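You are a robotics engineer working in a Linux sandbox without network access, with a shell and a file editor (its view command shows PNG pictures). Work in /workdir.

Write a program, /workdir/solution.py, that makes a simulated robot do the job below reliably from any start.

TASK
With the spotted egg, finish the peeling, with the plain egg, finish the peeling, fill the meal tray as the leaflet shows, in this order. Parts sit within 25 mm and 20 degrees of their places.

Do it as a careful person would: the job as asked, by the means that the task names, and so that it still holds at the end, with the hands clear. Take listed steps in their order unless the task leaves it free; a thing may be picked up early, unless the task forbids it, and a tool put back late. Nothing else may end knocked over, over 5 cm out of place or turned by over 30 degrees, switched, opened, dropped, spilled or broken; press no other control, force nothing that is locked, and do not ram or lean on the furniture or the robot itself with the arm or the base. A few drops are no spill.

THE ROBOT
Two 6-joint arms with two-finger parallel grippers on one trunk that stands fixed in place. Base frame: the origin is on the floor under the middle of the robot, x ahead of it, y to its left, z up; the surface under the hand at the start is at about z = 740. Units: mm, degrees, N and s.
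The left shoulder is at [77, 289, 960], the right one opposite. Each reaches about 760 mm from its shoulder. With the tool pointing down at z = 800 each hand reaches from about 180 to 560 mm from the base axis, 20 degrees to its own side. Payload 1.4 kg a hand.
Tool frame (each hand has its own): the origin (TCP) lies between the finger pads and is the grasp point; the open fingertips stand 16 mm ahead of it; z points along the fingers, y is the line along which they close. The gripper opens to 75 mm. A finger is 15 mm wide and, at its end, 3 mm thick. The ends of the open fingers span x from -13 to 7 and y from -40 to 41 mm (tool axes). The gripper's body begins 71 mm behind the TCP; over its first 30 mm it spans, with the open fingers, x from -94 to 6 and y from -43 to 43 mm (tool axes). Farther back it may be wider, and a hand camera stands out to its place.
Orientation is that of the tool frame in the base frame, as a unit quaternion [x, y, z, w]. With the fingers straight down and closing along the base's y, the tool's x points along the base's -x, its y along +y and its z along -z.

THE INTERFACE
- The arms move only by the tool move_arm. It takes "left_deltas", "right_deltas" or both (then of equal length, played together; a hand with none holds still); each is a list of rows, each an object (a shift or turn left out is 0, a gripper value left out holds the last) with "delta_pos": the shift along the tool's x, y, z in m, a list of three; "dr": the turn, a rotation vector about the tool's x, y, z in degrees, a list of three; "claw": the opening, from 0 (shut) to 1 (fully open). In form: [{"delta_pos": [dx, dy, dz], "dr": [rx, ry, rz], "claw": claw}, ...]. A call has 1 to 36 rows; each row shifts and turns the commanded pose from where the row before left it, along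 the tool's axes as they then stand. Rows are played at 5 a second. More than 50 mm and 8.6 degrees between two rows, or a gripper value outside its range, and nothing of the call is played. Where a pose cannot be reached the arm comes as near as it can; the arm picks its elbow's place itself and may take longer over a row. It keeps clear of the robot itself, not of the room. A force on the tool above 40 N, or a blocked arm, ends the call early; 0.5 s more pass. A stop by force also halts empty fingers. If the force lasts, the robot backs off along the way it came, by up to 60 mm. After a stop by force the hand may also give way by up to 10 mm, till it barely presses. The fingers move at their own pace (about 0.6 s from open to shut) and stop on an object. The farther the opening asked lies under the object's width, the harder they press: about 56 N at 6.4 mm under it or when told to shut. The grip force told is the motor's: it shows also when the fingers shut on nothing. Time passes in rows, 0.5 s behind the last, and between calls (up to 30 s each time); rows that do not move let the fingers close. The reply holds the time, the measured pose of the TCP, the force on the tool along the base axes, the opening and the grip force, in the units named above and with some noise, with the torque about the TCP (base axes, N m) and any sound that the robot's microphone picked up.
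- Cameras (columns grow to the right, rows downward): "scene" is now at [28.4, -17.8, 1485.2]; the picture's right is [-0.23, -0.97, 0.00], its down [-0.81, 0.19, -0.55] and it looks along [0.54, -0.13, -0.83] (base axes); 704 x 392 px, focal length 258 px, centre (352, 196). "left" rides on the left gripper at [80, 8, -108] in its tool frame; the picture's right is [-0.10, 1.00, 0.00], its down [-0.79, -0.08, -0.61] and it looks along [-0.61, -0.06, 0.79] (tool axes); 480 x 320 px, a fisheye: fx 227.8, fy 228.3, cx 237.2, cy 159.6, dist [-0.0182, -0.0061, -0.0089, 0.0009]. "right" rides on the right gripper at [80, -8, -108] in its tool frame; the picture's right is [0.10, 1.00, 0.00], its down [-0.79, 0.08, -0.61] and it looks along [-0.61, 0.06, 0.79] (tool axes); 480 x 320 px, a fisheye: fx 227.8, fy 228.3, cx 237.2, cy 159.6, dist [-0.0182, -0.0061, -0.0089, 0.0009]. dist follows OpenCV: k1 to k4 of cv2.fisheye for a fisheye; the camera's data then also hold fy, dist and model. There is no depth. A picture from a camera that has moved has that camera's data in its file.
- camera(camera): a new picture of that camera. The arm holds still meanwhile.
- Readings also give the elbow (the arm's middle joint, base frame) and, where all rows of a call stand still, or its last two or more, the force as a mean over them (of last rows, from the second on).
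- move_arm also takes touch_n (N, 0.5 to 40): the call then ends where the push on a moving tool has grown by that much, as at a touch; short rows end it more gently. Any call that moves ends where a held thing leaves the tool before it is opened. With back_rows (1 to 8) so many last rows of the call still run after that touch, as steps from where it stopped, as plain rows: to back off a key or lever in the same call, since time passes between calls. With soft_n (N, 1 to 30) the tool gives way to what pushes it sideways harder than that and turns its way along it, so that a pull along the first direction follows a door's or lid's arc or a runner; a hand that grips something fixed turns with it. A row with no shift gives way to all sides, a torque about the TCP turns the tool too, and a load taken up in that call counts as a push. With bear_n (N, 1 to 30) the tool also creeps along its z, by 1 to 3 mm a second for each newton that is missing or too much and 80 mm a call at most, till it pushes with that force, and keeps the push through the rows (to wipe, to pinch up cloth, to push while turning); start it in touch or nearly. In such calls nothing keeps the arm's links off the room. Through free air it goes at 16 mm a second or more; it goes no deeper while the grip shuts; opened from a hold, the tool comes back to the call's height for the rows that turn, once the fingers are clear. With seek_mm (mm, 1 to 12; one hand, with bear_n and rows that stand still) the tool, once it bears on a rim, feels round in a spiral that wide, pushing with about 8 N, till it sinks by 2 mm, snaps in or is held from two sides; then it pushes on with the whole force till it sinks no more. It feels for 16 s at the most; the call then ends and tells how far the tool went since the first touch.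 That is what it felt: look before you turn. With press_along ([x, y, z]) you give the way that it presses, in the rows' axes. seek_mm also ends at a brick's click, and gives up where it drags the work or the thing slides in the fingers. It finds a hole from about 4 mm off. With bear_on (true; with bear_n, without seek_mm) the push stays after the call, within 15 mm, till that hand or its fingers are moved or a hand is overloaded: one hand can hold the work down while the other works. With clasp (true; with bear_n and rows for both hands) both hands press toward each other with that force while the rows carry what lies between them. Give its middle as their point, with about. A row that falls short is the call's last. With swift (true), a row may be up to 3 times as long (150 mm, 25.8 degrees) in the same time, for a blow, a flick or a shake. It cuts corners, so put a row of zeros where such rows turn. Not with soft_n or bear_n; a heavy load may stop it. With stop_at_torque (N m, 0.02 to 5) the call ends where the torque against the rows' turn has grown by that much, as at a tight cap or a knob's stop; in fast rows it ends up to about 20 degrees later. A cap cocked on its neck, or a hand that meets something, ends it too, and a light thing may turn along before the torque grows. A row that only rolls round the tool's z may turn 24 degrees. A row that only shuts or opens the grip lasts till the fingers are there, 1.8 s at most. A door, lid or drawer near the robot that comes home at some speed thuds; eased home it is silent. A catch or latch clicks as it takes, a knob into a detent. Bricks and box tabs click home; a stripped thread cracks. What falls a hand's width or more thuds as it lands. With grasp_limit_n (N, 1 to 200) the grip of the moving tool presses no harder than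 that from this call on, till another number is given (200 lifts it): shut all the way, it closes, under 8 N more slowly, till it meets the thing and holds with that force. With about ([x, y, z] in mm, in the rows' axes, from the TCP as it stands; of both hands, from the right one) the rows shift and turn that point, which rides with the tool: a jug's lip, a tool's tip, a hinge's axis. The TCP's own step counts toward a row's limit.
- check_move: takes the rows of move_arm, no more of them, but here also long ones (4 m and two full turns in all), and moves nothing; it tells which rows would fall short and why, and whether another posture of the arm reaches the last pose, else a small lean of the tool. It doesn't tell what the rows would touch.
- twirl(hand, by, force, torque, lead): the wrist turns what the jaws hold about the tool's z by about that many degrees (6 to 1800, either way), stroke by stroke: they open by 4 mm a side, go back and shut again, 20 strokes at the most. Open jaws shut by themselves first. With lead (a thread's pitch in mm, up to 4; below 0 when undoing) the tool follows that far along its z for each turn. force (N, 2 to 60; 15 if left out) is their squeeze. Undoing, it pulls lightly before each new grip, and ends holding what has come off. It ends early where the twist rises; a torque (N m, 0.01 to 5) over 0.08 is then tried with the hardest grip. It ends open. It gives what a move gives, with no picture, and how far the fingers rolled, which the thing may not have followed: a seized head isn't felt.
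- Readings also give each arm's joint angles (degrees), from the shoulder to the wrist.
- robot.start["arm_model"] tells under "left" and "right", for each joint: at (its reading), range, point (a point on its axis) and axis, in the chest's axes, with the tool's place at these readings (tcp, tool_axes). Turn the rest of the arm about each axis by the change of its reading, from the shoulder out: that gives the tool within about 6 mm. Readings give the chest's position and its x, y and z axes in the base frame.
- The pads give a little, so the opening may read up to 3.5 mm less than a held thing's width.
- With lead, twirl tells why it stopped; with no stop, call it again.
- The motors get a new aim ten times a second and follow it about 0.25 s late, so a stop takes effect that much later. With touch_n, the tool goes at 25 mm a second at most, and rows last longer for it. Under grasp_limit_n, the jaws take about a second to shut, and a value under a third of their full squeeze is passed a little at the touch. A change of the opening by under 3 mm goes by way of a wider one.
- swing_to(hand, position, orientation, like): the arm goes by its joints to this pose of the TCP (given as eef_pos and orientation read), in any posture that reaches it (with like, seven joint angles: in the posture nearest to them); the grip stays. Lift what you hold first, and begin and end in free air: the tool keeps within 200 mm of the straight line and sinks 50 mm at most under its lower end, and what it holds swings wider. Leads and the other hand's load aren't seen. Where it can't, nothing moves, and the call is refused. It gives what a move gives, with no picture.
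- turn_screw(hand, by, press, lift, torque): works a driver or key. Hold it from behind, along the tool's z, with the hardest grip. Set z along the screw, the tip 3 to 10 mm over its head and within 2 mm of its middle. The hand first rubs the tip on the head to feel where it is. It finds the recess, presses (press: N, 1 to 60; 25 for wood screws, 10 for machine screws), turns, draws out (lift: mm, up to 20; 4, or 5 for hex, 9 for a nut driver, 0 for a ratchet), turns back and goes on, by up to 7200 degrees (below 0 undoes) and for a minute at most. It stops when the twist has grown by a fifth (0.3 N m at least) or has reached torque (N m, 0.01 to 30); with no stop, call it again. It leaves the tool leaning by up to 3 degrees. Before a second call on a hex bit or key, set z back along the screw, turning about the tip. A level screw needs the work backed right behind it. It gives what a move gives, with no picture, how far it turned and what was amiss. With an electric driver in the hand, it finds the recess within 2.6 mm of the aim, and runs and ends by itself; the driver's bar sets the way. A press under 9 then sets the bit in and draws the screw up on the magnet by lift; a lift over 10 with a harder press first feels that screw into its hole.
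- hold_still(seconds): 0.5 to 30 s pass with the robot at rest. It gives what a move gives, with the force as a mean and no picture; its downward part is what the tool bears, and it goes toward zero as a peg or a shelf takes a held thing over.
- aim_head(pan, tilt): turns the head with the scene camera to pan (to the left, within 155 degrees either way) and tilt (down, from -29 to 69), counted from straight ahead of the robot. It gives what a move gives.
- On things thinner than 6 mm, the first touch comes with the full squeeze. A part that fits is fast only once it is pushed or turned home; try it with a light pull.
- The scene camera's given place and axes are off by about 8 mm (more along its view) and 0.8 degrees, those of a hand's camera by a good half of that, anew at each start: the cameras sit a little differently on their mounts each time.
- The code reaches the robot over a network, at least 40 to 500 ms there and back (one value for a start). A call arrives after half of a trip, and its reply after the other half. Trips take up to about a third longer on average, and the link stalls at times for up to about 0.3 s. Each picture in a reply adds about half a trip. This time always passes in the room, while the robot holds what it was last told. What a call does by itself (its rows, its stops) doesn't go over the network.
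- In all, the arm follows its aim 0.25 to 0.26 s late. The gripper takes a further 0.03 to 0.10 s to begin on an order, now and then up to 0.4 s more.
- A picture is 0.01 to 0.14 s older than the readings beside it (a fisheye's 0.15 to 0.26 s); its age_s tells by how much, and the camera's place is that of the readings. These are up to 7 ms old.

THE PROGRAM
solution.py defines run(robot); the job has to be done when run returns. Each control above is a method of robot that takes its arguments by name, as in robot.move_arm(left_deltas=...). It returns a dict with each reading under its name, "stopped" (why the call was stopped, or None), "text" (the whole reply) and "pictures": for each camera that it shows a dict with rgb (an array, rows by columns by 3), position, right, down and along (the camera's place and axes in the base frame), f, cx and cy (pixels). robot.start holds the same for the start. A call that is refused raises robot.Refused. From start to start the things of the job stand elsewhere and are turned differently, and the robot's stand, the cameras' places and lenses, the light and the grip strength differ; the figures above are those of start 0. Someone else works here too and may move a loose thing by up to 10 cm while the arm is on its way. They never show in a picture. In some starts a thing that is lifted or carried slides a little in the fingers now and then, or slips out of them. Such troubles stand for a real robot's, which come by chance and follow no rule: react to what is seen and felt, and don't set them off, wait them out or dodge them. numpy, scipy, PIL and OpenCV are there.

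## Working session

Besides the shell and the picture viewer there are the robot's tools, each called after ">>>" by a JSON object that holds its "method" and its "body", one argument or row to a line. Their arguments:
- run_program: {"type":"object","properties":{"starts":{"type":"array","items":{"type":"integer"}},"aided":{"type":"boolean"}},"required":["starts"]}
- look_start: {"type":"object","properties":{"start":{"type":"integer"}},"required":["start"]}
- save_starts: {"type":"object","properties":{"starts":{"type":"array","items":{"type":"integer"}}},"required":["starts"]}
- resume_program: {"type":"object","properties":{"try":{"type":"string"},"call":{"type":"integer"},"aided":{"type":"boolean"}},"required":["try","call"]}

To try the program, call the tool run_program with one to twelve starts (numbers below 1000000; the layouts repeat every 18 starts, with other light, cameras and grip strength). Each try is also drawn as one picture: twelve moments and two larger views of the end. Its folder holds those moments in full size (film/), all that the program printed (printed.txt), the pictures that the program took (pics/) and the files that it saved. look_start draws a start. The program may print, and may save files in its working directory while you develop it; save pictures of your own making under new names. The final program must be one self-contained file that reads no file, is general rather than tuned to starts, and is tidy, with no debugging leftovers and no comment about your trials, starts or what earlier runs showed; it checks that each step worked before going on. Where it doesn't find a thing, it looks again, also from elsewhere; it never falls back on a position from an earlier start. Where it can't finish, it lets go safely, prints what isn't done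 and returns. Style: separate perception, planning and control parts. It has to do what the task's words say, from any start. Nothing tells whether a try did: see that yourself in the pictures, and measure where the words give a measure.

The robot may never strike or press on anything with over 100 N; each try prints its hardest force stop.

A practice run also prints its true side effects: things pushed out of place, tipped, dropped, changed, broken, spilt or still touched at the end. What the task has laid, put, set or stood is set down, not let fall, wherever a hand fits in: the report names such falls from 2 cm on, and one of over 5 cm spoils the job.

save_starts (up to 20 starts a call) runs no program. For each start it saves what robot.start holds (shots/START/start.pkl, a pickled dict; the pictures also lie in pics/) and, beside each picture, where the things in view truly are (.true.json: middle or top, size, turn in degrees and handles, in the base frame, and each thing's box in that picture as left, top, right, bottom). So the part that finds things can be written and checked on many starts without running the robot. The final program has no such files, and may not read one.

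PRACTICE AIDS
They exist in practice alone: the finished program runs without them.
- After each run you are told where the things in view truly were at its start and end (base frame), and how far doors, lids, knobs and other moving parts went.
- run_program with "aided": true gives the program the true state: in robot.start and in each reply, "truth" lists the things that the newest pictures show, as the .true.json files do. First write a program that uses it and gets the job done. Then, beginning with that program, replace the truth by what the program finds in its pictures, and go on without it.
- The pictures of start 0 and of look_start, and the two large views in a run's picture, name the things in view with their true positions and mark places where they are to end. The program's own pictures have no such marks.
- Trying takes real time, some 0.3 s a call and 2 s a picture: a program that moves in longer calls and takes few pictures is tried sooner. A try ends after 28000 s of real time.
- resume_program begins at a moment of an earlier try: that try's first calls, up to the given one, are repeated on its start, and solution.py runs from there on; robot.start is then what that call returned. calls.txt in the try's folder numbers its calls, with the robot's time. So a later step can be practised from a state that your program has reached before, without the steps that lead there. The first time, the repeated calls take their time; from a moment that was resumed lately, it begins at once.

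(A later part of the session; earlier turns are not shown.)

```bash
cd /workdir && sed -n 1,385p src/b_perception.py
```

```text
# ======================================================================
# Perception
# ======================================================================

TABLE_TINT = np.array([-0.20, 0.21])    # log(red / green), log(blue / green) where steel is neutral
WORK_AREA = np.array([[200.0, -680.0], [920.0, 520.0]])
SEARCH_REACH = 130.0                    # how far from its last place a hand's camera looks for a thing


def camera_pose(picture):
    u, _, vt = np.linalg.svd(np.array([picture['right'], picture['down'], picture['along']], float).T)
    T = shift(picture['position'])
    T[:3, :3] = u @ vt
    return T


def sample(image, pixels):
    """Values of an image at pixel places; zero outside it."""
    return map_coordinates(np.asarray(image, np.float32), [pixels[..., 1], pixels[..., 0]], order=1, cval=0)


class View:
    """One picture with its camera's model and its colours."""

    def __init__(self, picture, pose, tint=TABLE_TINT):
        self.rgb = np.asarray(picture['rgb'])[..., :3]
        self.pose = pose
        self.focal = np.array([picture['f'], picture.get('fy', picture['f'])], float)
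        self.centre = np.array([picture['cx'], picture['cy']], float)
        self.fisheye = np.array(picture['dist'], float) if picture.get('model') == 'fisheye' else None
        smooth = cv2.GaussianBlur(self.rgb.astype(np.float32), (0, 0), 0.6)
        self.brightness = smooth.max(-1)
        self.log_brightness = np.log(self.brightness + 6)
        logs = np.log(smooth + 6)
        ratios = logs[..., [0, 2]] - logs[..., [1]]
        self.tint = self._table_tint(ratios, tint)
        self.red, self.blue = np.moveaxis(ratios - self.tint + TABLE_TINT, -1, 0)
        black = (self.brightness < 12) | ((self.brightness < 50) & (np.hypot(self.red, self.blue) < 0.14))
        self.seen = cv2.dilate(black.astype(np.uint8), np.ones((3, 3))) == 0

    def _table_tint(self, ratios, fallback):
        """The table's colour in this picture, which gives the white balance."""
        rows, columns = (grid.astype(int) for grid in combinations(*(np.arange(0, n, 4) for n in ratios.shape[:2])))
        pixels = np.c_[columns, rows]
        ground = self.on_plane(pixels, TABLE_Z)[:, :2]
        usable = ((ground > WORK_AREA[0]) & (ground < WORK_AREA[1])).all(1) & (self.brightness[rows, columns] > 40)
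        colours = ratios[rows, columns][usable]
        blueness = colours[:, 1] - colours[:, 0]
        blueness[colours[:, 1] < -0.04] = 0
        if np.sum(blueness > 0.18) < 120:
            return fallback
        return np.median(colours[blueness > np.percentile(blueness[blueness > 0.18], 80) - 0.06], 0)

    def moved(self, change):
        """The same picture with its camera's pose changed."""
        other = copy(self)
        other.pose = change @ self.pose
        return other

    def _distort(self, angle):
        return 1 + np.polyval(np.r_[self.fisheye[::-1], 0], angle ** 2)

    def project(self, points):
        local = (points - at(self.pose)) @ self.pose[:3, :3]
        if self.fisheye is None:
            return local[..., :2] / np.maximum(local[..., 2:], 1e-3) * self.focal + self.centre
        angle = np.minimum(np.arctan2(norm(local[..., :2]), local[..., 2]), 1.5)
        return unit(local[..., :2]) * (angle * self._distort(angle))[..., None] * self.focal + self.centre

    def rays(self, pixels):
        plane = (pixels - self.centre) / self.focal
        if self.fisheye is None:
            local = unit(np.concatenate([plane, np.ones_like(plane[..., :1])], -1))
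        else:
            angle = norm(plane)
            for _ in range(6):
                angle = norm(plane) / self._distort(angle)
            local = np.concatenate([unit(plane) * np.sin(angle)[..., None], np.cos(angle)[..., None]], -1)
        return local @ self.pose[:3, :3].T

    def along_to_plane(self, directions, z):
        return at(self.pose) + directions * (z - at(self.pose)[2]) / np.minimum(directions[..., 2:], -1e-3)

    def on_plane(self, pixels, z):
        return self.along_to_plane(self.rays(pixels), z)

    def hide(self, points, margin=2):
        """Mark what lies behind a convex body as not seen."""
        mask = np.zeros(self.seen.shape, np.uint8)
        cv2.fillPoly(mask, [np.round(self.project(silhouette(self, points)[0])).astype(np.int32)], 1)
        self.seen = self.seen & (cv2.dilate(mask, np.ones((2 * margin + 1,) * 2)) == 0)

    @cached_property
    def orange(self):
        """Egg shell, tempeh and tangerine, with spots and glints filled in."""
        orange = (ramp(self.red - self.blue, 0.2, 0.55) * ramp(self.red, 0.02, 0.16)
                  * ramp(self.red + self.blue, 0.5, 0.3))
        return cv2.morphologyEx(orange, cv2.MORPH_CLOSE, np.ones((3, 3))) if self.fisheye is not None else orange

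    @cached_property
    def pale(self):
        """Egg white, the inside of loose shell, steel and paper."""
        return ramp(self.red, -0.3, -0.08) * ramp(self.blue, 0.14, 0.06) * (1 - self.orange)

    def colour_of(self, kind):
        """How well each pixel's colour suits a kind, from 0 to 1."""
        red, blue = self.red, self.blue
        if kind is TRAY:
            return ramp(np.hypot(red, blue), 0.27, 0.05)
        if kind is PLATTER:
            return ramp(np.hypot(red - 0.07, blue + 0.13), 0.27, 0.05)
        if kind is DISH:
            return ramp(red + blue, -0.05, -0.45) * ramp(red - blue, 0.2, 0.05)
        if kind is ROLL:
            return ramp(red + blue, -0.08, -0.5) * ramp(red, 0.14, 0.02) * ramp(red - blue, -0.05, 0.15)
        if kind is TUB:
            return ramp(red + blue, 0.08, 0.7)
        if kind is EGG:
            return self.orange + 0.5 * self.pale
        return self.orange


# ---------------------------------------------------------------- outlines

def silhouette(view, points, spacing=3.0):
    """Evenly spaced points on the silhouette of a convex body, and its direction there."""
    offsets = points - at(view.pose)
    ahead = unit(unit(offsets).mean(0))
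    across = unit(np.cross(ahead, np.eye(3)[np.argmin(abs(ahead))]))
    flat = np.c_[offsets @ across, offsets @ np.cross(ahead, across)] / np.maximum(offsets @ ahead, 1.0)[:, None]
    hull = cv2.convexHull((flat * 1000).astype(np.float32), returnPoints=False)[:, 0]
    return along_loop(points[hull], spacing)


def along_loop(corners, spacing):
    loop = np.vstack([corners, corners[:1]])
    run = np.r_[0, np.cumsum(norm(np.diff(loop, axis=0)))]
    stations = np.linspace(0, run[-1], max(24, int(run[-1] / spacing)), endpoint=False)

    def point(where):
        return np.stack([np.interp(where % run[-1], run, column) for column in loop.T], -1)

    return point(stations), unit(point(stations + 1.5) - point(stations - 1.5))


def image_normals(view, points, directions, inside):
    """Pixels of points on an edge, and the unit normals there that lead away from `inside`."""
    pixels = view.project(points)
    tangents = unit(view.project(points + directions) - pixels)
    normals = np.c_[tangents[:, 1], -tangents[:, 0]]
    away = pixels - view.project(points + 2 * unit(inside - points))
    return pixels, normals * np.where(dot(normals, away) < 0, -1, 1)[:, None]


def find_steps(image, seen, pixels, normals, reach, least, either_way=False):
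    """Along each normal, the place where the image falls most steeply; and which places count."""
    offsets = np.arange(-reach - 2.5, reach + 2.6, 0.5)
    line = pixels[:, None] + normals[:, None] * offsets[:, None]
    kernel = np.array([1, 2, 2, 2, 0, -2, -2, -2, -1]) / 7
    window = np.lib.stride_tricks.sliding_window_view
    fall = window(sample(image, line), len(kernel), axis=1) @ kernel
    fall = abs(fall) if either_way else fall
    fall[~window(sample(seen, line) > 0.99, len(kernel), axis=1).all(-1)] = np.nan
    offsets = offsets[4:-4]
    peak = np.nan_to_num(fall * (1 - 0.3 * (offsets / reach) ** 2)).argmax(1).clip(1, len(offsets) - 2)
    before, top, after = (fall[np.arange(len(pixels)), peak + k] for k in (-1, 0, 1))
    found = (top > least) & (top > 0.95 * before) & (top > 0.95 * after)
    fine = np.nan_to_num(0.25 * (before - after) / np.minimum(before - 2 * top + after, -1e-6)).clip(-0.5, 0.5)
    return pixels + normals * (offsets[peak] + fine)[:, None], found


def tray_seams(pose):
    """Points, directions and middles of the edges of the tray's compartments."""
    _, _, corner, hollows = HOLLOWS[TRAY]
    for x, y, length, width in hollows:
        loop = transform(pose, rounded_rectangle(length, width, corner, TRAY.half[2]) + [x, y, 0])
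        yield (*along_loop(loop, 8.0), loop.mean(0))


def in_sight(view, pixels, normals):
    return np.minimum(sample(view.seen, pixels - 3 * normals), sample(view.seen, pixels + 3 * normals)) > 0.99


def outline_edges(view, kind, pose, reach):
    """Points on a thing's outline, the picture's edges near them, the normals there,
    which edges were found, and which should be there."""
    body = transform(pose, kind.outline)
    points, directions = silhouette(view, body, max(2.5, kind.size[0] / 55))
    pixels, normals = image_normals(view, points, directions, body.mean(0))
    visible = in_sight(view, pixels, normals)
    if kind is not EGG:
        edges, found = find_steps(view.colour_of(kind), view.seen, pixels, normals, reach, 0.15)
        return points, edges, normals, found, visible
    edges, found = find_steps(view.orange, view.seen, pixels, normals, reach, 0.3)
    bare = is_bare(transform(inverse(pose), points))
    white_edges, white_found = find_steps(view.red, view.seen, pixels, normals, min(reach, 3), 0.1)
    edges[bare], found[bare] = white_edges[bare], white_found[bare]
    return points, edges, normals, found, visible


def inner_edges(view, kind, pose, reach):
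    """Like outline_edges, for the edges within the outline: the tray's seams and the edge of an egg's shell."""
    if kind is TRAY and reach <= 4:
        for points, directions, middle in tray_seams(pose):
            pixels, normals = image_normals(view, points, directions, middle)
            edges, found = find_steps(view.log_brightness, view.seen, pixels, normals, reach, 0.06, True)
            yield points[found], edges[found], normals[found]
    if kind is EGG:
        corners = SHELL_EDGE * [0.7, 1]
        run = np.r_[0, np.cumsum(norm(np.diff(corners, axis=0)))]
        around, from_tip = (np.interp(np.arange(0, run[-1], 6), run, column) for column in SHELL_EDGE.T)
        points, outward = on_egg(around, from_tip)
        points, outward = transform(pose, points), transform(attitude(pose), outward)
        directions = unit(np.gradient(points, axis=0))
        pixels, normals = image_normals(view, points, directions, points + np.cross(outward, directions))
        edges, found = find_steps(view.orange, view.seen, pixels, normals, reach, 0.3, True)
        found &= dot(outward, unit(at(view.pose) - points)) > 0.45
        yield points[found], edges[found], normals[found]


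@dataclass
class Fit:
    pose: np.ndarray
    agreeing: float     # share of the visible outline that lies on an edge
    visible: float      # share of the outline that is visible


def fit_outline(view, kind, guess, spread, reaches=(7, 4, 2.5, 2)):
    """Move a guessed pose until the kind's outline lies on the picture's edges.
    `spread` holds the likely errors of the guess: three shifts and three turns."""
    step = np.zeros(6)
    firmness = np.diag(1 / np.square(spread, dtype=float))
    for reach in reaches:
        pose = nudged(guess, step)
        points, edges, normals, found, visible = outline_edges(view, kind, pose, reach)
        parts = [(points[found], edges[found], normals[found]), *inner_edges(view, kind, pose, reach)]
        points, edges, normals = (np.vstack(column) for column in zip(*parts))
        local = transform(inverse(pose), points)
        softness = max(0.6, reach / 4)
        for _ in range(5):
            trials = nudged(guess, step + np.vstack([np.zeros(6), 0.05 * np.eye(6)]))
            misses = dot(view.project(transform(trials, local)) - edges, normals)
            slopes = (misses[1:] - misses[0]) / 0.05
            weighted = slopes * min(0.4, 12 / (len(points) + 1)) / (softness ** 2 + misses[0] ** 2)
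            step = step - np.linalg.solve(weighted @ slopes.T + firmness, weighted @ misses[0] + firmness @ step)
    agreeing = np.sum(abs(misses[0, :found.sum()]) < 1 + view.focal[0] / norm(at(guess) - at(view.pose)))
    return Fit(nudged(guess, step), min(1.0, agreeing / max(visible.sum(), 1)), visible.mean())


# ---------------------------------------------------------------- searching

def footprint(view, body, grid):
    """Mask of the grid points that a convex body covers in the picture."""
    cell = grid[1, 0, 0] - grid[0, 0, 0]
    shadow = (view.along_to_plane(unit(body - at(view.pose)), grid[0, 0, 2]) - grid[0, 0])[:, 1::-1] / cell
    mask = np.zeros(grid.shape[:2], np.uint8)
    cv2.fillConvexPoly(mask, cv2.convexHull(np.round(shadow.clip(-999, 999) * 16).astype(np.int32)), 1, shift=4)
    return mask


def correlate(image, template):
    return cv2.filter2D(image.astype(np.float32), -1, template.astype(np.float32), borderType=cv2.BORDER_CONSTANT)


def behind_leaflet(view, leaflet, points):
    """Which points the leaflet, with its printed foods, hides from the camera."""
    face = inverse(leaflet @ turn(Y, LEAFLET_LEAN))
    points, camera = transform(face, points), at(face @ view.pose)
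    share = camera[0] / np.minimum(camera[0] - points[..., :1], -1e-6)
    crossing = camera + share * (points - camera)
    return (points[..., 0] > 0) & (abs(crossing[..., 1]) < LEAFLET_WIDTH / 2 + 10) & (crossing[..., 2] < LEAFLET_LENGTH + 10)


def search(view, kind, middle, reach, leaflet=None, most=4):
    """Level poses within `reach` of `middle` whose silhouette has the kind's colour, best first."""
    cell = (5.0 if kind in HOLLOWS else 2.5) * (1 if view.fisheye is not None else 1.3)
    radius = 1.25 * np.hypot(*kind.half[:2]) + 18
    grid = ground_grid(middle, np.add(reach, radius), cell)
    pixels = view.project(grid)
    seen = sample(view.seen, pixels)
    if leaflet is not None:
        seen *= ~behind_leaflet(view, leaflet, grid)
    colour = sample(view.colour_of(kind), pixels) * seen
    patch = ground_grid(middle, radius, cell)
    yaws = np.arange(0, min(kind.period, 180), {ROLL: 10, TEMPEH: 15, EGG: 30}.get(kind, 6)) if kind.period else [0]
    scores = []
    for yaw in yaws:
        inside = footprint(view, transform(level(middle, yaw), kind.outline), patch)
        ring = cv2.dilate(inside, np.ones((7, 7))) - cv2.dilate(inside, np.ones((3, 3)))
        scores.append(correlate(2 * colour - seen, inside / inside.sum())
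                      - 0.7 * correlate(ramp(colour, 0.5, 1), ring / ring.sum()))
    best = np.where((abs(grid - middle)[..., :2] <= reach).all(-1), np.max(scores, 0), -1)
    hits = []
    while len(hits) < most and best.max() > 0.05:
        spot = np.unravel_index(best.argmax(), best.shape)
        pose = level(grid[spot], yaws[np.argmax([score[spot] for score in scores])])
        hits.append((float(best[spot]), pose))
        best[(abs(transform(inverse(pose), grid)) < 1.3 * kind.half).all(-1)] = -1
    return hits


def tray_direction(view, pose):
    """The empty tray's pose or the same turned half round, whichever leaves the floors free of edges."""
    steepness = np.hypot(*np.gradient(view.log_brightness))
    floors = ground_grid(np.zeros(3), TRAY.half[:2], 4.0).reshape(-1, 3)
    floors = floors[hollow_distance(TRAY, floors + 100 * Z) < -16]

    def roughness(candidate):
        pixels = view.project(transform(candidate, floors))
        return dot(sample(steepness, pixels), sample(view.seen, pixels)) / (sample(view.seen, pixels).sum() + 1)

    return min((pose, pose @ turn(Z, 180)), key=roughness)


def leaflet_points(across, up):
    """Points on the leaflet's face (its own frame) from shares of its half width and its length."""
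    lean = np.radians(LEAFLET_LEAN)
    up = np.asarray(up) * LEAFLET_LENGTH
    return np.c_[up * np.sin(lean), np.asarray(across) * LEAFLET_WIDTH / 2, up * np.cos(lean)]


def find_leaflet(view):
    """Pose of the leaflet: a pale board with the blue table before it and beside its foot."""
    face = leaflet_points(*combinations(np.linspace(-0.96, 0.96, 9), [0.03, 0.15, 0.4, 0.9]))
    around = np.vstack([leaflet_points(np.linspace(-1, 1, 16), np.zeros(16)) - 14 * X,
                        leaflet_points(*combinations([-1.05, 1.05], [0.02, 0.06, 0.1, 0.15, 0.2]))])
    blue = cv2.GaussianBlur(ramp(view.blue - view.red, 0.12, 0.3), (0, 0), 1)
    paper = cv2.GaussianBlur(view.pale * ramp(view.brightness / np.percentile(view.brightness, 97), 0.4, 0.9), (0, 0), 1)
    best, span, count = np.array([780.0, -80.0, 0.0]), np.array([180.0, 450.0, 30.0]), (19, 31, 11)
    for _ in range(3):
        x, y, yaw = combinations(*(np.linspace(b - s, b + s, n) for b, s, n in zip(best, span, count)))
        poses = level(np.c_[x, y, np.full(len(x), TABLE_Z)], yaw)
        score = (sample(paper - blue, view.project(transform(poses, face))).mean(1)
                 + sample(blue, view.project(transform(poses, around))).mean(1))
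        best, span, count = np.c_[x, y, yaw][score.argmax()], 3 * span / count, (9, 9, 9)
    return poses[score.argmax()] if score.max() > 0.9 else None


# ---------------------------------------------------------------- eggs and their shell

EGG_POINTS, EGG_NORMALS = on_egg(np.arange(240) * 137.508, np.degrees(np.arccos(np.linspace(-1, 1, 242)[1:-1])))
EGG_BARE = is_bare(EGG_POINTS)
EGG_AREAS = norm(EGG_POINTS / EGG.half ** 2) * EGG.half[1] * 4 / len(EGG_POINTS)


def egg_pixels(view, poses):
    """Pixels of an egg's surface points, and how squarely each faces the camera."""
    points = transform(poses, EGG_POINTS)
    return view.project(points), dot(transform(attitude(poses), EGG_NORMALS), unit(at(view.pose) - points)).clip(0)


def egg_matches(view, poses, offsets):
    """How well an egg's brown and white match the picture, for each pose and each offset in pixels.
    Brown counts most, since loose shell and steel look like the white."""
    evidence = np.stack([2 * view.orange - 1, 1.4 * view.pale - 1 + 0.3 * view.orange]) * view.seen
    margin = 1 + np.abs(offsets).max()
    evidence = np.pad(evidence, ((0, 0), (2 * margin,) * 2, (2 * margin,) * 2)).astype(np.float32)
    _, height, width = evidence.shape
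    pixels, facing = egg_pixels(view, poses)
    pixels = (np.round(pixels).astype(int) + 2 * margin).clip(margin, [width - margin, height - margin])
    cells = (EGG_BARE * height + pixels[..., 1]) * width + pixels[..., 0]
    weights = (facing * EGG_AREAS).astype(np.float32)
    return np.stack([dot(evidence.take(cells + down * width + right), weights) for right, down in offsets], -1)


def fit_egg(view, position, expected, spread):
    """Fit of an egg that lies near a position. The nearer that is to its expected pose,
    the more it is held to the expected attitude."""
    trust = ramp(norm(position - at(expected)), 45, 15)
    yaw, roll = combinations(yaw_of(expected) + np.arange(-180, 180, 15), np.arange(0, 360, 20))
    poses = shift(position) @ turn(Z, yaw) @ turn(X, roll)
    pixel_size = norm(position - at(view.pose)) / view.focal[0]
    offsets = np.round(np.stack(combinations(*[np.arange(-12, 12.1, 3)] * 2), -1) / pixel_size).astype(int)
    matches = egg_matches(view, poses, offsets)

    def likely(poses):
        alike = np.sum(poses[..., :3, :3] * expected[:3, :3], -2)
        return (0.01 + trust * 0.1) * alike[..., 0] + (0.01 + trust * 0.03) * alike[..., 2]

    scores, fits = matches.max(1) + likely(poses), []
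    for _ in range(2):
        best = scores.argmax()
        middle = view.on_plane(view.project(position) + offsets[matches[best].argmax()], position[2])
        fits.append(fit_outline(view, EGG, shift(middle) @ attitude(poses[best]), spread, (5, 3, 2)))
```

```bash
cd /workdir && sed -n 1,400p src/c_planning.py
```

```text
# ======================================================================
# Planning
# ======================================================================

HOVER = 55.0            # how far the hand waits and looks above a grasp or a place
RELEASE_GAP = 2.0       # room that each finger needs to let go
PLATFORM_EDGE, PLATFORM_TOP = 180.0, 900.0


# ---------------------------------------------------------------- clearance

def hand_model():
    """Points on the hand (tool frame): x, y, z, how it moves with the half opening, room it needs."""
    sections = ((16, (-6, 0, 6), 3, 0), (10, (-9, 7), 4.5, 0), (4, (-13, -3, 7), 6, 0), (-3, (-18, 7), 8, 0),
                (-11, (-24, -8, 7), 10, 1), (-30, (-48, -20, 7), 17, 2), (-52, (-92, -64, -36, -14, 7), 27, 4))
    fingers = [(x, side * y, z, side, room) for z, xs, thickness, room in sections
               for x in xs for y in (0, thickness) for side in (1, -1)]
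    body = [(x, y, z, 0, 5) for x in (-94, -60, -27, 6) for y in (-43, 0, 43) for z in (-60, -100)]
    camera_and_wrist = [(90, 0, -121, 0, 28), (45, 0, -110, 0, 22), (-44, 0, -166, 0, 60)]
    return np.array(fingers + body + camera_and_wrist, float)


HAND = hand_model()
FINGERTIPS = HAND[HAND[:, 2] >= 10]


def hand_points(model, tools, openings):
    return transform(tools, model[:, :3] + np.multiply.outer(np.divide(openings, 2), model[:, 3])[..., None] * Y)


def distance_to_things(things, points):
    distance = np.full(points.shape[:-1], 99.0)
    for thing in things:
        radius = np.hypot(*thing.kind.half[:2])
        near = (abs(points - at(thing.pose)) < np.array([radius, radius, thing.kind.half[2]]) + 75).all(-1)
        distance[near] = np.minimum(distance[near], thing.distance(points[near]))
    return distance


def distance_to_room(table, points, top=True):
    """Distance to the robot's platform, the leaflet and the table top."""
    distance = np.maximum(points[..., 0] - PLATFORM_EDGE, points[..., 2] - PLATFORM_TOP)
    if top:
        distance = np.minimum(distance, points[..., 2] - TABLE_Z)
    if table.leaflet is not None:
        local = transform(inverse(table.leaflet @ turn(Y, LEAFLET_LEAN)), points)
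        outside = np.maximum(np.maximum(-local[..., 0], abs(local[..., 1]) - LEAFLET_WIDTH / 2), local[..., 2] - LEAFLET_LENGTH)
        distance = np.minimum(distance, outside - 8)
    return distance


def others(table, thing):
    return [other for other in table.things if other is not thing]


def hand_clearance(table, things, tools, openings, model=HAND):
    points = hand_points(model, tools, openings)
    return (np.minimum(distance_to_things(things, points), distance_to_room(table, points)) - model[:, 4]).min(-1)


def ring_round(kind, height):
    """Points round a food (its own frame) at a height above its underside."""
    inset = kind.edge - np.sqrt(kind.edge ** 2 - max(kind.edge - height, 0) ** 2)
    ring = rounded_rectangle(*(2 * (kind.half[:2] - inset)), kind.corner - inset, height - kind.half[2])
    return along_loop(ring, 11.0)[0]


def side_room(table, thing, poses):
    """Room beside a food that lies at each of these poses."""
    ring = np.vstack([ring_round(thing.kind, height) for height in (8, thing.kind.half[2] + 2)])
    points = transform(levelled(poses), ring)
    things = others(table, thing)
    room = distance_to_things([other for other in things if other.kind not in HOLLOWS], points)
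    for vessel in (other for other in things if other.kind in HOLLOWS):
        room = np.minimum(room, vessel.distance(points, floor=False))
    return room.min(-1)


def way_up(tools):
    """The upward direction in the plane of the fingers, along which the hand comes and goes."""
    closing = tools[..., :3, 1]
    return unit(Z - closing * closing[..., 2:])


def raised(tools, height=HOVER):
    return shift(height * way_up(tools)) @ tools


def shortfall(value, plenty, least):
    """A cost that is 0 from `plenty` on, grows to 1 at `least` and is endless below that."""
    return np.where(value < least, np.inf, ramp(value, plenty, least) ** 2)


def posture_cost(arm, tools):
    """Cost of working at these poses: for slanting, for coming near the end of the arm's reach,
    and for leaving the pose that the arm has."""
    lean, tilt = np.degrees(np.arcsin(tools[..., 2, :2].clip(-1, 1))).T * [[-1], [1]]
    margin = np.minimum(arm.reach_margin(tools), arm.reach_margin(raised(tools)))
    staying = ramp(norm((at(tools) - at(arm.pose))[..., :2]), 80, 10) * ramp(angle_between(tools, arm.pose), 40, 0)
    return ((lean - 5) / 35) ** 2 + (tilt / 25) ** 2 + 3 * shortfall(margin, 18, 2) + 1.5 * (1 - staying)


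def crowding_cost(table, thing, tools, widths, gaps, least):
    """Cost for the want of room when the hand comes down to these poses with its fingers
    `gaps` away from a thing, and closes on it."""
    around = others(table, thing)
    room = np.minimum(hand_clearance(table, around, tools, widths + 2 * gaps),
                      hand_clearance(table, around, tools, widths + gaps / 2, FINGERTIPS))
    free = room >= least
    for height in (12, 30):
        room[free] = np.minimum(room[free], hand_clearance(table, around, raised(tools[free], height), (widths + 2 * gaps)[free]))
    return 4 * shortfall(room, 7, least)


# ---------------------------------------------------------------- grasps

@dataclass
class Grasps:
    """Ways of gripping one thing; each field has one entry for each way."""
    tool: np.ndarray
    width: np.ndarray
    gap: np.ndarray
    cost: np.ndarray

    def __getitem__(self, which):
        return Grasps(self.tool[which], self.width[which], self.gap[which], self.cost[which])


def width_along(kind, directions):
    """What the fingers must span to close on a food along these directions (its own frame)."""
    if kind in (EGG, TANGERINE):
        return norm(directions * kind.size)
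    dx, dy, dz = abs(directions).T
    if kind is TUB:
        return kind.size[1] + 10 * dz
    square = np.hypot(dy, dz)
    return (kind.size[1] + 13 * dx) / square + (kind is TEMPEH) * kind.size[2] * dz


def either_way(*values):
    return sorted({0, *values, *np.negative(values)})


def tools_at(thing, closing, lean, tilt, overlap, offset=0.0, height=0.0):
    """Tool poses whose fingertips reach `overlap` past a point of a thing, and the widths that they span.
    The point lies `offset` along the thing and `height` above its middle."""
    frame = levelled(thing.pose)
    tools = (frame @ shift(np.outer(offset, X) + np.outer(height, Z)) @ tool_attitude(closing, lean, tilt)
             @ shift(np.outer(overlap - FINGERTIP, Z) + np.outer(np.clip(overlap / 5, 0, 3), X)))
    return tools, width_along(thing.kind, (inverse(frame) @ tools)[:, :3, 1])


def with_gaps(tools, widths, costs):
    """Grasps with a generous and with a tight gap between the open fingers and the thing."""
    gaps = np.minimum(9, (FULL_OPENING - 2 - widths) / 2)
    grasps = Grasps(np.vstack([tools, tools]), np.r_[widths, widths], np.r_[gaps, np.minimum(gaps, 4.5)], np.r_[costs, costs + 1])
    return grasps[grasps.gap > 4]


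def grasps_for(thing, firm=True):
    """Candidate grasps. A firm one serves to carry the thing; any other only to draw it nearer."""
    kind = thing.kind
    skews = [0] if firm else either_way(12, 24, 34, 44)
    closings = np.arange(0, 360, 15) if kind.period in (0, 360) else np.add.outer([90, 270], skews).ravel()
    if kind in (TEMPEH, TUB):
        tilts, heights = [0] if firm else either_way(8, 16, 24), kind.half[2] - np.array([6.5, 4])
    else:
        tilts, heights = either_way(10, 20, 28) if firm else either_way(10, 20, 28, 35, 41), [0] if firm else [0, 4]
    offsets = {ROLL: either_way(12, 24) if firm else either_way(25, 38, 46),
               TEMPEH: either_way(10) if firm else either_way(14, 24)}.get(kind, [0])
    leans = np.arange(-31, 54, 6) if firm else np.r_[-7:36:7, 40:57:3]
    closing, lean, tilt, overlap, offset, height = combinations(
        closings, leans, tilts, [10, 6] if firm else [6, 2, -2], offsets, heights)
    tools, widths = tools_at(thing, closing, lean, tilt, overlap, offset, height)
    lengthwise = abs(dot(tools[:, :3, 1], thing.pose[:3, 0])) * (kind.period > 0)
    return with_gaps(tools, widths, 40 * lengthwise ** 2 * (1 - lengthwise ** 2) + (offset / 22) ** 2
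                     + ((10 - overlap) / 6) ** 2 + (height - heights[0]) / 3)


def angle_between(A, B):
    return np.degrees(np.arccos(np.clip((np.sum(A[..., :3, :3] * B[..., :3, :3], (-1, -2)) - 1) / 2, -1, 1)))


def is_close(A, B):
    """Whether what a hand sees from one pose still holds at another."""
    return norm(at(A) - at(B)) < 18 and angle_between(A, B) < 14


def feasible_grasps(table, arm, thing, grasps, batch=250):
    """Those grasps that the arm can take, with their whole cost, in batches from the cheapest on."""
    fingertips = hand_points(np.array([[0, 4, FINGERTIP, 1], [0, -4, FINGERTIP, -1]]), grasps.tool, grasps.width)
    costs = grasps.cost + posture_cost(arm, grasps.tool) + litter_at(table, fingertips, 16).sum(-1) / 50
    grasps = replace(grasps, cost=costs)[np.argsort(costs)[:np.isfinite(costs).sum()]]
    for first in range(0, len(grasps.cost), batch):
        some = grasps[first:first + batch]
        least = some.cost[0]
        some.cost = some.cost + crowding_cost(table, thing, some.tool, some.width, some.gap, 1.0)
        clear = hand_clearance(table, [thing], some.tool, some.width + 2 * some.gap) > 0
        yield least, some[np.isfinite(some.cost) & clear]


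# ---------------------------------------------------------------- places

@dataclass
class Places:
    """Poses in which a thing may be laid down, and what each costs."""
    pose: np.ndarray
    cost: np.ndarray
    play: float = RELEASE_GAP   # room that the hand needs there on each side


def with_slants(kind, poses, costs):
    """Places at these level poses, with the slants at which a kind may be let go."""
    rolls = {EGG: np.arange(-180, 180, 12), ROLL: either_way(8, 15), TANGERINE: either_way(12), TEMPEH: either_way(7)}
    pitches = {EGG: either_way(9), TANGERINE: either_way(12)}
    which, roll, pitch = combinations(np.flatnonzero(np.isfinite(costs)), rolls.get(kind, [0]), pitches.get(kind, [0]))
    slant = {EGG: 0, TEMPEH: 1 / 6}.get(kind, 1 / 12)
    return Places(poses[which] @ turn(Y, pitch) @ turn(X, roll), costs[which] + (pitch / 9) ** 2 + (slant * roll) ** 2)


def places_near(table, thing, target, hand, fine=False):
    """The target and those poses near it that will do as well."""
    kind = thing.kind
    yaws = np.arange(0, 360, 15) if not kind.period else np.add.outer(np.arange(0, 360, kind.period), either_way(6, 12)).ravel()
    inward = unit((arm_base(hand) - at(target)) * [1, 1, 0])
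    moves = np.outer([0, 6, 12], inward)
    if fine:
        moves = np.vstack([moves, transform(attitude(target), np.stack(combinations(*[either_way(2.5, 5)] * 2, [0]), -1))])
    move, yaw = combinations(np.arange(len(moves)), yaws)
    poses = shift(moves[move]) @ target @ turn(Z, yaw)
    return with_slants(kind, poses, (norm(moves[move]) / 9) ** 2 + (wrap(yaw, kind.period or 15) / 9) ** 2
                       + 3 * shortfall(side_room(table, thing, poses), 4, -1))


def meal_place(table, thing):
    """Where the leaflet puts a food."""
    x, y, yaw = next(row[2:] for row in MEAL if row[0] == thing.name)
    pose = table.tray.pose @ level([x, y, 0], yaw)
    return level(table.at_rest(thing.kind, at(pose)), yaw_of(pose))


def is_served(table, food, distance, angle):
    """Whether a food lies in its compartment, and within a distance and an angle of the leaflet's place."""
    if food.pose is None or table.tray.pose is None:
        return False
    place = meal_place(table, food)
    turned = wrap(yaw_of(food.pose) - yaw_of(place), 180) * (food.kind.period > 0)
    foot = transform(inverse(table.tray.pose) @ levelled(food.pose), ring_round(food.kind, 8))
    return norm(at(food.pose) - at(place)) < distance and abs(turned) < angle and hollow_distance(TRAY, foot, False).max() < 4


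def release_opening(table, thing, tool, width):
    """How wide the fingers may open to let go without pushing what stands beside them."""
    openings = np.minimum(width + 2 * np.arange(RELEASE_GAP, 8), FULL_OPENING)
    room = hand_clearance(table, others(table, thing), np.stack([tool] * len(openings)), openings)
    return openings[room >= min(1.5, room[0] - 0.3)].max()


@dataclass
class Move:
    """A way for one arm to grip a thing and to lay it down."""
    arm: object
    grasp: Grasps
    place: np.ndarray       # the tool's pose when the thing is down
    cost: float


def best_place(table, arm, thing, grasps, places, bound=np.inf):
    """The cheapest move with one of these grasps to one of these places, if it costs less than `bound`."""
    move = None
    for some in np.array_split(np.argsort(grasps.cost), 1 + len(grasps.cost) * len(places.cost) // 30000):
        grasp, place = combinations(some, np.arange(len(places.cost)))
        holds = inverse(thing.pose) @ grasps.tool
        cost = grasps.cost[grasp] + places.cost[place]
        worthwhile = (cost < bound) & (dot(places.pose[place, 2, :3], holds[grasp, :3, 2]) < -0.45)
        grasp, place, cost = grasp[worthwhile], place[worthwhile], cost[worthwhile]
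        tools = places.pose[place] @ holds[grasp]
        cost = cost + posture_cost(arm, tools)
        for batch in np.array_split(np.argsort(cost), 1 + len(cost) // 300):
            batch = batch[cost[batch] < bound]
            if not len(batch):
                break
            total = cost[batch] + crowding_cost(table, thing, tools[batch], grasps.width[grasp[batch]], places.play, -1.0)
            if total.min() < bound:
                best = batch[total.argmin()]
                move, bound = Move(arm, grasps[grasp[best]], tools[best], total.min()), total.min() - 0.2
    return move


def plan_move(table, arm, thing, grasps, places, bound=np.inf):
    """The cheapest move of a thing from where it lies to one of the places, or None."""
    move = None
    for least, some in feasible_grasps(table, arm, thing, grasps):
        if not len(places.cost) or least + places.cost.min() >= bound:
            break
        move = best_place(table, arm, thing, some, places, bound) or move
        bound = bound if move is None else move.cost - 0.3
    return move


def cheapest(arms, plan):
    """The cheapest of the moves that plan(arm, bound) gives, or None."""
    best = None
    for arm in arms:
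        best = plan(arm, np.inf if best is None else best.cost) or best
    return best


def free_places(table, thing, positions, yaws, cost_of, most=120):
    """The cheapest level poses among these at which a food can lie by itself outside the tray, and their costs."""
    positions = np.array([table.at_rest(thing.kind, position) for position in positions.reshape(-1, 3)
                          if not table.tray.covers(position) and (thing.kind is EGG or not table.dish.covers(position))])
    which, yaw = combinations(np.arange(len(positions)), yaws)
    poses = level(positions[which], yaw)
    around = distance_to_room(table, transform(poses, ring_round(thing.kind, 8)), top=False).min(-1)
    cost = 3 * shortfall(np.minimum(side_room(table, thing, poses), around), 35, 4)
    poses, cost = poses[np.isfinite(cost)], cost[np.isfinite(cost)]
    cost = cost + cost_of(poses)
    keep = np.argsort(cost)[:min(most, np.isfinite(cost).sum())]
    return poses[keep], cost[keep]


def relay_places(table, arms, thing, target):
    """Free places at which one of the arms could grip a thing in the way that its target calls for."""
    grasps = grasps_for(thing)
    lowest = (hand_points(HAND, grasps.tool, grasps.width + 18)[..., 2] - HAND[:, 4]).min(-1)
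    grasps = grasps[lowest > at(thing.pose)[2] - thing.kind.half[2] + 1.5]
    last = cheapest(arms, lambda arm, bound: best_place(
        table, arm, thing, grasps, places_near(table, thing, target, arm.hand), bound))
    if last is None:
        return None
    hold = inverse(levelled(thing.pose)) @ last.grasp.tool

    def cost_of(poses):
        cost = posture_cost(last.arm, poses @ hold) + norm(at(poses) - at(thing.pose)) / 150
        cost[norm((at(poses) - arm_base(last.arm.hand))[:, :2]) > 520] += 3
        some = np.argsort(cost)[:1500]
        crowding = np.full(len(cost), np.inf)
        crowding[some] = crowding_cost(table, thing, poses[some] @ hold, np.full(len(some), last.grasp.width), 9.0, 1.0)
        return cost + crowding

    positions = ground_grid(np.array([470.0, -60, 0]), (190, 450), 35)
    return with_slants(thing.kind, *free_places(table, thing, positions, yaw_of(thing.pose) + np.arange(0, 360, 20), cost_of))


def spare_places(table, thing):
    """Free places close to a held thing."""
    yaws = yaw_of(thing.pose) + np.arange(-60, 61, 20)
    return with_slants(thing.kind, *free_places(table, thing, ground_grid(at(thing.pose), 280, 28), yaws,
                                                lambda poses: norm(at(poses) - at(thing.pose)) / 40, 400))


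def nearer_places(table, arm, thing):
    """Free places close by at which a far thing would be easier for an arm to grip."""
    def strain(poses):
        across = abs(np.sin(np.radians(yaw_of(poses) - azimuth(arm.hand, at(poses))))) * (thing.kind.period > 0)
        return norm((at(poses) - arm_base(arm.hand))[..., :2]) + 90 * across

    def cost_of(poses):
        return 6 * shortfall(strain(thing.pose) - strain(poses), 130, 15) + norm(at(poses) - at(thing.pose)) / 60

    yaws = yaw_of(thing.pose) + np.arange(-90, 91, 15)
    return with_slants(thing.kind, *free_places(table, thing, ground_grid(at(thing.pose), 180, 15), yaws, cost_of, 300))


# ---------------------------------------------------------------- drawing far things nearer

DRAW_STROKE = 36.0


def plan_draw(table, arm, thing, bound=np.inf):
    """The move that lays the shut fingers flat on top of a far thing and draws them back; or None."""
    outward = azimuth(arm.hand, at(thing.pose))
    heading, pitch, roll, offset, past = combinations(
        either_way(10, 20), np.arange(36, 70, 4), [-90, -75, 75, 90], either_way(15, 30) if thing.kind is ROLL else [0], [18, 12, 6])
    tips = at(thing.pose @ shift(np.outer(offset, X))) + turn(Z, outward + heading)[:, :3, 0] * past[:, None]
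    tools = (shift(tips + (thing.kind.half[2] + 25) * Z) @ tool_attitude(outward + heading + 90, pitch)
             @ turn(Z, roll) @ shift(-FINGERTIP * Z))
    shut = np.zeros(len(tools))
    for _ in range(5):
        tools = shift(-np.outer(thing.distance(hand_points(HAND[HAND[:, 2] > -20], tools, shut)).min(-1), Z)) @ tools
    costs = (3 * shortfall(arm.reach_margin(tools), 8, 1.5) + (heading / 20) ** 2 + (offset / 25) ** 2
             + ((18 - past) / 8) ** 2 + abs(abs(roll) - 90) / 40 + abs(pitch - 52) / 30)
    some = np.argsort(costs)[:np.isfinite(costs).sum()]

    def crowding(tools):
        return 4 * shortfall(hand_clearance(table, others(table, thing), shift(-3 * Z) @ tools, np.zeros(len(tools))), 10, 1)

    costs[some] += crowding(tools[some])
    some, move = np.argsort(costs)[:min(150, np.isfinite(costs).sum())], None
    for aside in either_way(20, 40, 60) if len(some) else []:
        stroke = -DRAW_STROKE * turn(Z, outward + aside)[:3, 0]
        total = (costs[some] + crowding(shift(stroke) @ tools[some]) + (aside / 35) ** 2
                 + 4 * shortfall(side_room(table, thing, shift(0.7 * stroke)[None] @ thing.pose), 8, -8))
        if total.min() < bound:
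            tool, bound = tools[some[total.argmin()]], total.min()
            move = Move(arm, Grasps(tool, 0.0, 0.0, bound), shift(stroke) @ tool, bound)
    return move
```

```bash
cd /workdir && sed -n 400,560p src/c_planning.py; cat src/d_control.py
```

```text
# ---------------------------------------------------------------- peeling

# A piece of shell comes off when something has slid some way over it: the pads do that on the
# flanks, and the floor of the dish on the underside and the blunt end.

RUB_FROM, RUB_TO = 3.0, 16.0    # how far the fingertips reach past the egg's middle before and after a rub
SCOUR_SWAY = 9.0                # how far an egg is drawn over the floor to each side


def off_flanks(egg, tools):
    """Angle between the line along which the fingers close and the line through an egg's flanks."""
    return np.degrees(np.arccos(abs(tools[:, :3, 1] @ egg.pose[:3, 1]).clip(0, 1)))


def plan_rub(table, arm, egg, bound=np.inf):
    """The move whose grasp is the lower end of a stroke down an egg's flanks; or None."""
    closing, lean, tilt = combinations(np.add.outer([90, 270], either_way(8)).ravel(), np.arange(-22, 27, 4), either_way(5))
    tools, widths = tools_at(egg, closing, lean, tilt, np.full(len(lean), RUB_TO - 1))
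    costs = (wrap(closing, 90) / 6) ** 2 + (lean / 14) ** 2 + (tilt / 5) ** 2 + shortfall(-off_flanks(egg, tools), -15, -34)
    best = min((some[some.cost.argmin()] for _, some in feasible_grasps(table, arm, egg, with_gaps(tools, widths, costs))
                if len(some.cost)), key=lambda grasp: grasp.cost, default=None)
    return Move(arm, best, best.tool, best.cost) if best is not None and best.cost < bound else None


def side_grasps(egg):
    """Grasps across an egg with the camera over its blunt end; best with the pads on its flanks,
    where they can't catch another piece."""
    closing, lean, tilt, overlap = combinations([90], np.arange(-34, 54, 6), either_way(6, 12, 18, 26), [9, 6])
    tools, widths = tools_at(egg, closing, lean, tilt, overlap)
    return with_gaps(tools, widths, np.minimum(off_flanks(egg, tools) / 11, 3) ** 2 + (overlap < 9))


def places_in_dish(table, arm, egg, cost_of):
    """The cheapest free level poses for an egg in the dish, and their costs.
    `cost_of` gets the poses and how far each lies beyond the middle of the dish."""
    outward = unit((at(table.dish.pose) - arm_base(arm.hand)) * [1, 1, 0])
    grid = transform(table.dish.pose, ground_grid(np.zeros(3), DISH.half[:2] - 38, 11).reshape(-1, 3))
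    yaws = yaw_of(egg.pose) + np.arange(-180, 180, 20)
    return free_places(table, egg, grid, yaws, lambda poses: (
        cost_of(poses, dot(at(poses) - at(table.dish.pose), outward)) + abs(wrap(yaw_of(poses) - yaw_of(egg.pose))) / 90), 150)


def resting_places(table, arm, egg):
    """Clean places on the near side of the dish where an egg lies with its flanks level and with room all round,
    and from which the hand can tip it onto its blunt end."""
    tipping = tool_attitude(90, -28) @ shift(-7 * Z)

    def cost_of(poses, beyond):
        beside = transform(poses, np.array([[42.0, 0, 0], [-42, 0, 0], [0, 36, 0], [0, -36, 0]]))
        room = distance_to_things(others(table, egg), beside + 5 * Z).min(-1)
        return (litter_at(table, at(poses), 26) / 25 + litter_at(table, beside, 14).sum(-1) / 100
                + 4 * ramp(room, 12, -6) ** 2 + ((beyond + 22) / 22) ** 2 + np.minimum(posture_cost(arm, poses @ tipping), 12))

    poses, costs = places_in_dish(table, arm, egg, cost_of)
    which, roll, pitch = combinations(np.arange(len(costs)), np.arange(-180, 180, 10), either_way(8))
    return Places(poses[which] @ turn(Y, pitch) @ turn(X, roll), costs[which] + (pitch / 7) ** 2
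                  + np.minimum((wrap(roll, 180) / 9) ** 2, 9 + abs(wrap(roll, 180)) / 10) + 5 * (abs(roll) > 90))


def scouring_places(table, arm, egg, piece):
    """Clean places on the far side of the dish where an egg would touch the floor with a piece of its shell."""
    def cost_of(poses, beyond):
        return litter_at(table, at(poses), 24) / 40 + 16 * ramp(beyond, 60, -20) ** 2 + norm(at(poses) - at(egg.pose)) / 60

    poses, costs = places_in_dish(table, arm, egg, cost_of)
    roll_now = np.degrees(np.arctan2(egg.pose[2, 1], egg.pose[2, 2]))
    rolls, pitches = (roll_now + np.array(either_way(12)), [-68, -73, -78]) if piece == CAP else (either_way(12, 24), either_way(11, 22))
    which, roll, pitch = combinations(np.arange(len(costs)), rolls, pitches)
    poses = poses[which] @ turn(Y, pitch) @ turn(X, roll)
    poses[:, 2, 3] += norm(poses[:, 2, :3] * EGG.half) - EGG.half[2]
    off_floor = np.degrees(np.arccos(np.clip(poses[:, 2, :3] @ (X if piece == CAP else Z), -1, 1)))
    costs = costs[which] + 4 * shortfall(-off_floor, -12, -26 if piece == CAP else -31)
    return Places(poses[np.isfinite(costs)], costs[np.isfinite(costs)], SCOUR_SWAY)


# ---------------------------------------------------------------- paths

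def parking(hand):
    """A tool pose beside the work, out of the way of the other arm and of the scene camera."""
    return shift([260, 470 * SIDE[hand], 980]) @ tool_attitude(90 + 35 * SIDE[hand])


def viewpoint(arm, thing):
    """The move to a pose from which a hand's camera overlooks a vessel; None if the arm has none."""
    closing, lean, height = combinations(azimuth(arm.hand, at(thing.pose)) + 90 + np.arange(-60, 61, 20), [5, 15, 25, 40], [250, 220])
    tools = tool_attitude(closing, lean)
    cameras = at(thing.pose) - transform(tools, unit(np.array([[-0.35, 0, 0.94]])))[:, 0] * height[:, None]
    tools = shift(cameras - transform(tools, np.array([[80.0, 0, -108]]))[:, 0]) @ tools
    costs = 3 * shortfall(arm.reach_margin(tools), 25, 5) + abs(lean - 15) / 20 + abs(wrap(closing - 90 - azimuth(arm.hand, at(tools)))) / 60
    return Move(arm, None, tools[costs.argmin()], costs.min()) if np.isfinite(costs.min()) else None


def waypoint(hand, tool):
    """A tool pose as azimuth, radius, height, closing direction against the azimuth, tilt and lean."""
    closing, tilt, lean = Rotation.from_matrix((tool @ turn(Y, 180))[:3, :3]).as_euler('ZXY', degrees=True)
    swing, offset = azimuth(hand, at(tool)), at(tool) - arm_base(hand)
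    return np.array([swing, norm(offset[:2]), at(tool)[2], wrap(closing - swing), tilt, -lean])


def pose_at(hand, waypoints):
    swing, radius, z, closing, tilt, lean = waypoints.T
    position = np.c_[radius * np.cos(np.radians(swing)), radius * np.sin(np.radians(swing)), z] + arm_base(hand) * [1, 1, 0]
    return shift(position) @ tool_attitude(swing + closing + 90, lean, tilt)


def eased(length):
    """Shares of a leg for its rows, starting and ending softly; `length` is in full-speed rows."""
    share = np.linspace(0, 1, 2 + int(1.5 * length))[1:]
    return share * share * (3 - 2 * share)


def straight(start, goal, pace):
    """Rows along a straight line, of at most `pace` mm each."""
    step = step_between(start, goal)
    return nudged(start, np.outer(eased(max(norm(step[:3]) / pace, norm(step[3:]) / min(7, pace / 3))), step))


def arc(hand, start, goal, pull, pace):
    """Rows that swing round the arm's base from one waypoint to another, drawn in by `pull` half way."""
    def poses(share):
        return pose_at(hand, start + np.outer(share, goal - start) - np.outer(np.sin(np.pi * share) * pull, np.eye(6)[1]))

    probe = poses(np.linspace(0, 1, 21))
    fastest = max(norm(np.diff(at(probe), axis=0)).max() / pace, angle_between(probe[:-1], probe[1:]).max() / min(7.5, pace / 5))
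    return poses(eased(20 * fastest))


def plan_path(table, arm, goal, opening, load=None):
    """Rows from the arm's pose to a goal, over the things between, and no higher than need be.
    `load` is the thing in the hand."""
    things = others(table, load)
    pace, wanted = (45, 22) if load is None else (30, 13)

    def clearance(tools):
        room = hand_clearance(table, things, tools, np.full(len(tools), opening))
        if load is not None:
            points = np.vstack([ring_round(load.kind, height) for height in (1, 8, load.kind.half[2])])
            points = transform(tools @ inverse(arm.pose) @ levelled(load.pose), points)
            room = np.minimum(room, np.minimum(distance_to_things(things, points), distance_to_room(table, points)).min(-1))
        return room

    first, last = waypoint(arm.hand, arm.pose), waypoint(arm.hand, goal)
    ends = np.stack([arm.pose, goal])
    end_room, spare = clearance(ends), min(0.0, arm.reach_margin(ends).min()) - 0.5
    options = []
    for rise, pull in sorted(zip(*combinations([0, 15, 35, 65, 110, 170], [0, 40, 100, 180])), key=lambda o: o[0] + o[1] / 4):
        corners = [np.r_[end[:2], max(end[2], min(first[2], last[2]) + rise), end[3:]] for end in (first, last)]
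        rows = np.vstack([arc(arm.hand, a, b, drawn_in, pace) for a, b, drawn_in in
                          ((first, corners[0], 0), (*corners, pull), (corners[1], last, 0)) if norm(b - a) > 0.01] or [goal[None]])
        needed = np.min(end_room[:, None] - 2 + 0.15 * norm(at(rows) - at(ends)[:, None]), 0).clip(max=wanted)
        lack = max(0, np.max(needed - clearance(rows))) + 3 * max(0, spare - arm.reach_margin(rows).min())
        if lack == 0:
            return rows
        options.append((lack, len(options), rows))
    return min(options)[2]

# ======================================================================
# Control
# ======================================================================

OUTWARD_DRIFT = 0.35    # of the hand, for each mm that its command lies below it


class Setback(Exception):
    """A step did not go as planned; the job looks again and retries."""


class Lost(Setback):
    """A thing is not where it was thought to be."""

    def __init__(self, thing):
        super().__init__(f'the {thing.name} is not where it was expected')
        self.thing = thing


class Arm:
    """One arm with its gripper and camera. Its poses are true ones: the readings with `bias` added."""

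    def __init__(self, robot, hand):
        self.robot, self.hand = robot, hand
        self.bias = np.zeros(6)
        self.calibrated = False
        self.mounts = []            # measured errors of the camera's place on the hand
        self.tint = TABLE_TINT
        self._take(robot.start)
        self.command = self.reading
        self.trim = np.zeros(6)     # what the command must be ahead of the pose, for sag and friction

    def _take(self, reply):
        self.reading = shift(reply[self.hand + '_eef_pos'])
        self.reading[:3, :3] = Rotation.from_quat(reply[self.hand + '_orientation']).as_matrix()
        self.opening = reply[self.hand + '_opening']
        self.reply = reply

    @property
    def pose(self):
        return nudged(self.reading, self.bias)

    @property
    def aim(self):
        """The pose that the arm was last told to take."""
        return nudged(nudged(self.command, -self.trim), self.bias)

    def reach_margin(self, tools):
        return reach_margin(self.hand, nudged(tools, -self.bias))

    def _within_reach(self, commands):
        inward = unit((arm_base(self.hand) - at(commands)) * [1, 1, 0])
        for _ in range(25):
            commands = shift(inward * (joints(self.hand, commands)[1] < 0.3)[:, None]) @ commands
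        return commands

    def _play(self, commands, opening=None, **options):
        """Send a row for each commanded pose."""
        rows, before = [], self.command
        for command in commands:
            step = step_between(np.eye(4), inverse(before) @ command)
            count = int(max(norm(step[:3]) / 49, norm(step[3:]) / 8.4)) + 1
            for pose in nudged(np.eye(4), np.outer(np.arange(count), step / count)):
                rows.append({'delta_pos': (pose[:3, :3].T @ step[:3] / count / 1000).tolist(), 'dr': (step[3:] / count).tolist()})
            before = command
        if opening is not None:
            rows[0]['claw'] = float(np.clip(opening / FULL_OPENING, 0, 1))
        for first in range(0, len(rows), 36):
            reply = self.robot.move_arm(**{self.hand + '_deltas': rows[first:first + 36]}, **options)
            self._take(reply)
            if reply['stopped'] or 'out of reach' in reply['text']:
                self.command, self.trim = self.reading, np.zeros(6)
                raise Setback(f"the {self.hand} arm stopped: {reply['stopped'] or 'out of reach'}")
        self.command = commands[-1]

    def follow(self, path, opening=None):
        self._play(self._within_reach(nudged(nudged(path, -self.bias), self.trim)), opening)

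    def take_up_slack(self):
        """Carry the present lag of the arm over to the moves that follow."""
        self.trim = step_between(self.reading, self.command)

    def go(self, goal, pace, opening=None):
        """Go straight to a pose."""
        self.follow(straight(self.aim, goal, pace), opening)

    def settle(self, goal, tolerance=1.3, axes=(1, 1, 1)):
        """Correct the command until the tool is at a pose, along the given base axes."""
        for _ in range(3):
            miss = step_between(self.pose, goal) * np.r_[axes, 1, 1, 1]
            if norm(miss[:3]) < tolerance:
                return
            self.trim = (self.trim + 0.9 * miss).clip([-14] * 3 + [-4] * 3, [14] * 3 + [4] * 3)
            self.go(goal, 8)

    def come_over(self, goal, height, opening=None):
        """Come to rest exactly above a pose, from somewhat higher up."""
        self.take_up_slack()
        above = dot(at(self.pose) - at(goal), way_up(goal))
        if norm(at(raised(goal, above)) - at(self.pose)) > 3 or angle_between(self.pose, goal) > 3:
            self.go(raised(goal, max(above, height)), 15, opening)
        self.go(raised(goal, height), 15, opening)
        self.settle(raised(goal, height), 2.0, (1, 1, 0))

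    def come_down(self, goal):
        """Come down on a pose from just above it."""
        self.take_up_slack()
        above = dot(at(self.pose) - at(goal), way_up(goal))
        if norm(at(raised(goal, above)) - at(self.pose)) > 1.5:
            self.go(raised(goal, above), 8)
            self.settle(raised(goal, above), 1.5, (1, 1, 0))
        self.go(goal, 9)

    def rise(self, height, pace=15):
        self.go(raised(self.pose, height), pace)

    def set_fingers(self, opening, rows=3):
        self._play([self.command] * rows, opening)

    def grip(self, force):
        """Shut the fingers with a force, and wait until they stand still."""
        self._play([self.command] * 2, 0, grasp_limit_n=force)
        for _ in range(5):
            before = self.opening
            self._play([self.command] * 2)
            if abs(self.opening - before) < 0.6:
                return

    def _pressing(self, pose, depth):
        """The aim with which the tool presses straight down at a pose. The soft joints
        give way outward under a load, so that aim lies inward as well as below."""
        inward = unit((arm_base(self.hand) - at(pose)) * [1, 1, 0])
        return shift(depth * (OUTWARD_DRIFT * inward - Z)) @ pose

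    def stroke_down(self, length, enough):
        """Push the hand down step by step, for a length or until `enough()`; returns how far it went."""
        start, gone, depth = self.pose, 0.0, 5.0
        while gone < length and depth < 36 and not enough():
            depth += 4
            self.go(self._pressing(shift(-gone * Z) @ start, depth), 6)
            gone, depth = at(start)[2] - at(self.pose)[2], depth + gone - (at(start)[2] - at(self.pose)[2])
        self.go(self.pose, 12)
        return gone

    def scour(self, pose, depth, sway):
        """Press what is held on the floor at a pose, and draw it to and fro along the closing line."""
        self.take_up_slack()
        pressed, across = self._pressing(pose, depth), sway * unit(pose[:3, 1] * [1, 1, 0])
        for side in (0, 1, -1, 1, -1, 0):
            self.go(shift(side * across) @ pressed, 12)
        self.go(pose, 12)

    def draw(self, start, end, depth):
        """Press the fingers on something at one pose, draw them to another and lift them."""
        self.take_up_slack()
        self.go(self._pressing(start, depth), 8)
        self.go(self._pressing(end, depth), 7)
        self.go(shift(HOVER * Z) @ self.pose, 15)

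    def look(self):
        """A view of the hand's camera once it is steady, with the hand itself marked as hidden."""
        for _ in range(4):
            before = self.reading
            self._play([self.command])
            if norm(step_between(before, self.reading) * [1, 1, 1, 3, 3, 3]) < 2.5:
                break
        picture = self.robot.camera(camera=self.hand)['pictures'][self.hand]
        view = View(picture, camera_pose(picture), self.tint)
        self.tint = view.tint
        mount = inverse(self.reading) @ view.pose
        if len(self.mounts) < 5 and self.opening > FULL_OPENING - 1.5:
            error = mount_error(view, self.reading)
            if error is not None:
                self.mounts.append(step_between(mount, inverse(self.reading) @ nudged(view.pose, error)))
        view.pose = self.pose @ nudged(mount, np.median(self.mounts or [np.zeros(6)], 0))
        hide_hand(view, self.pose, self.opening)
        return view

    def correct(self, step):
        """Add a measured error of the tool's pose to the bias."""
        self.bias = step_between(self.reading, nudged(self.pose, step))
```

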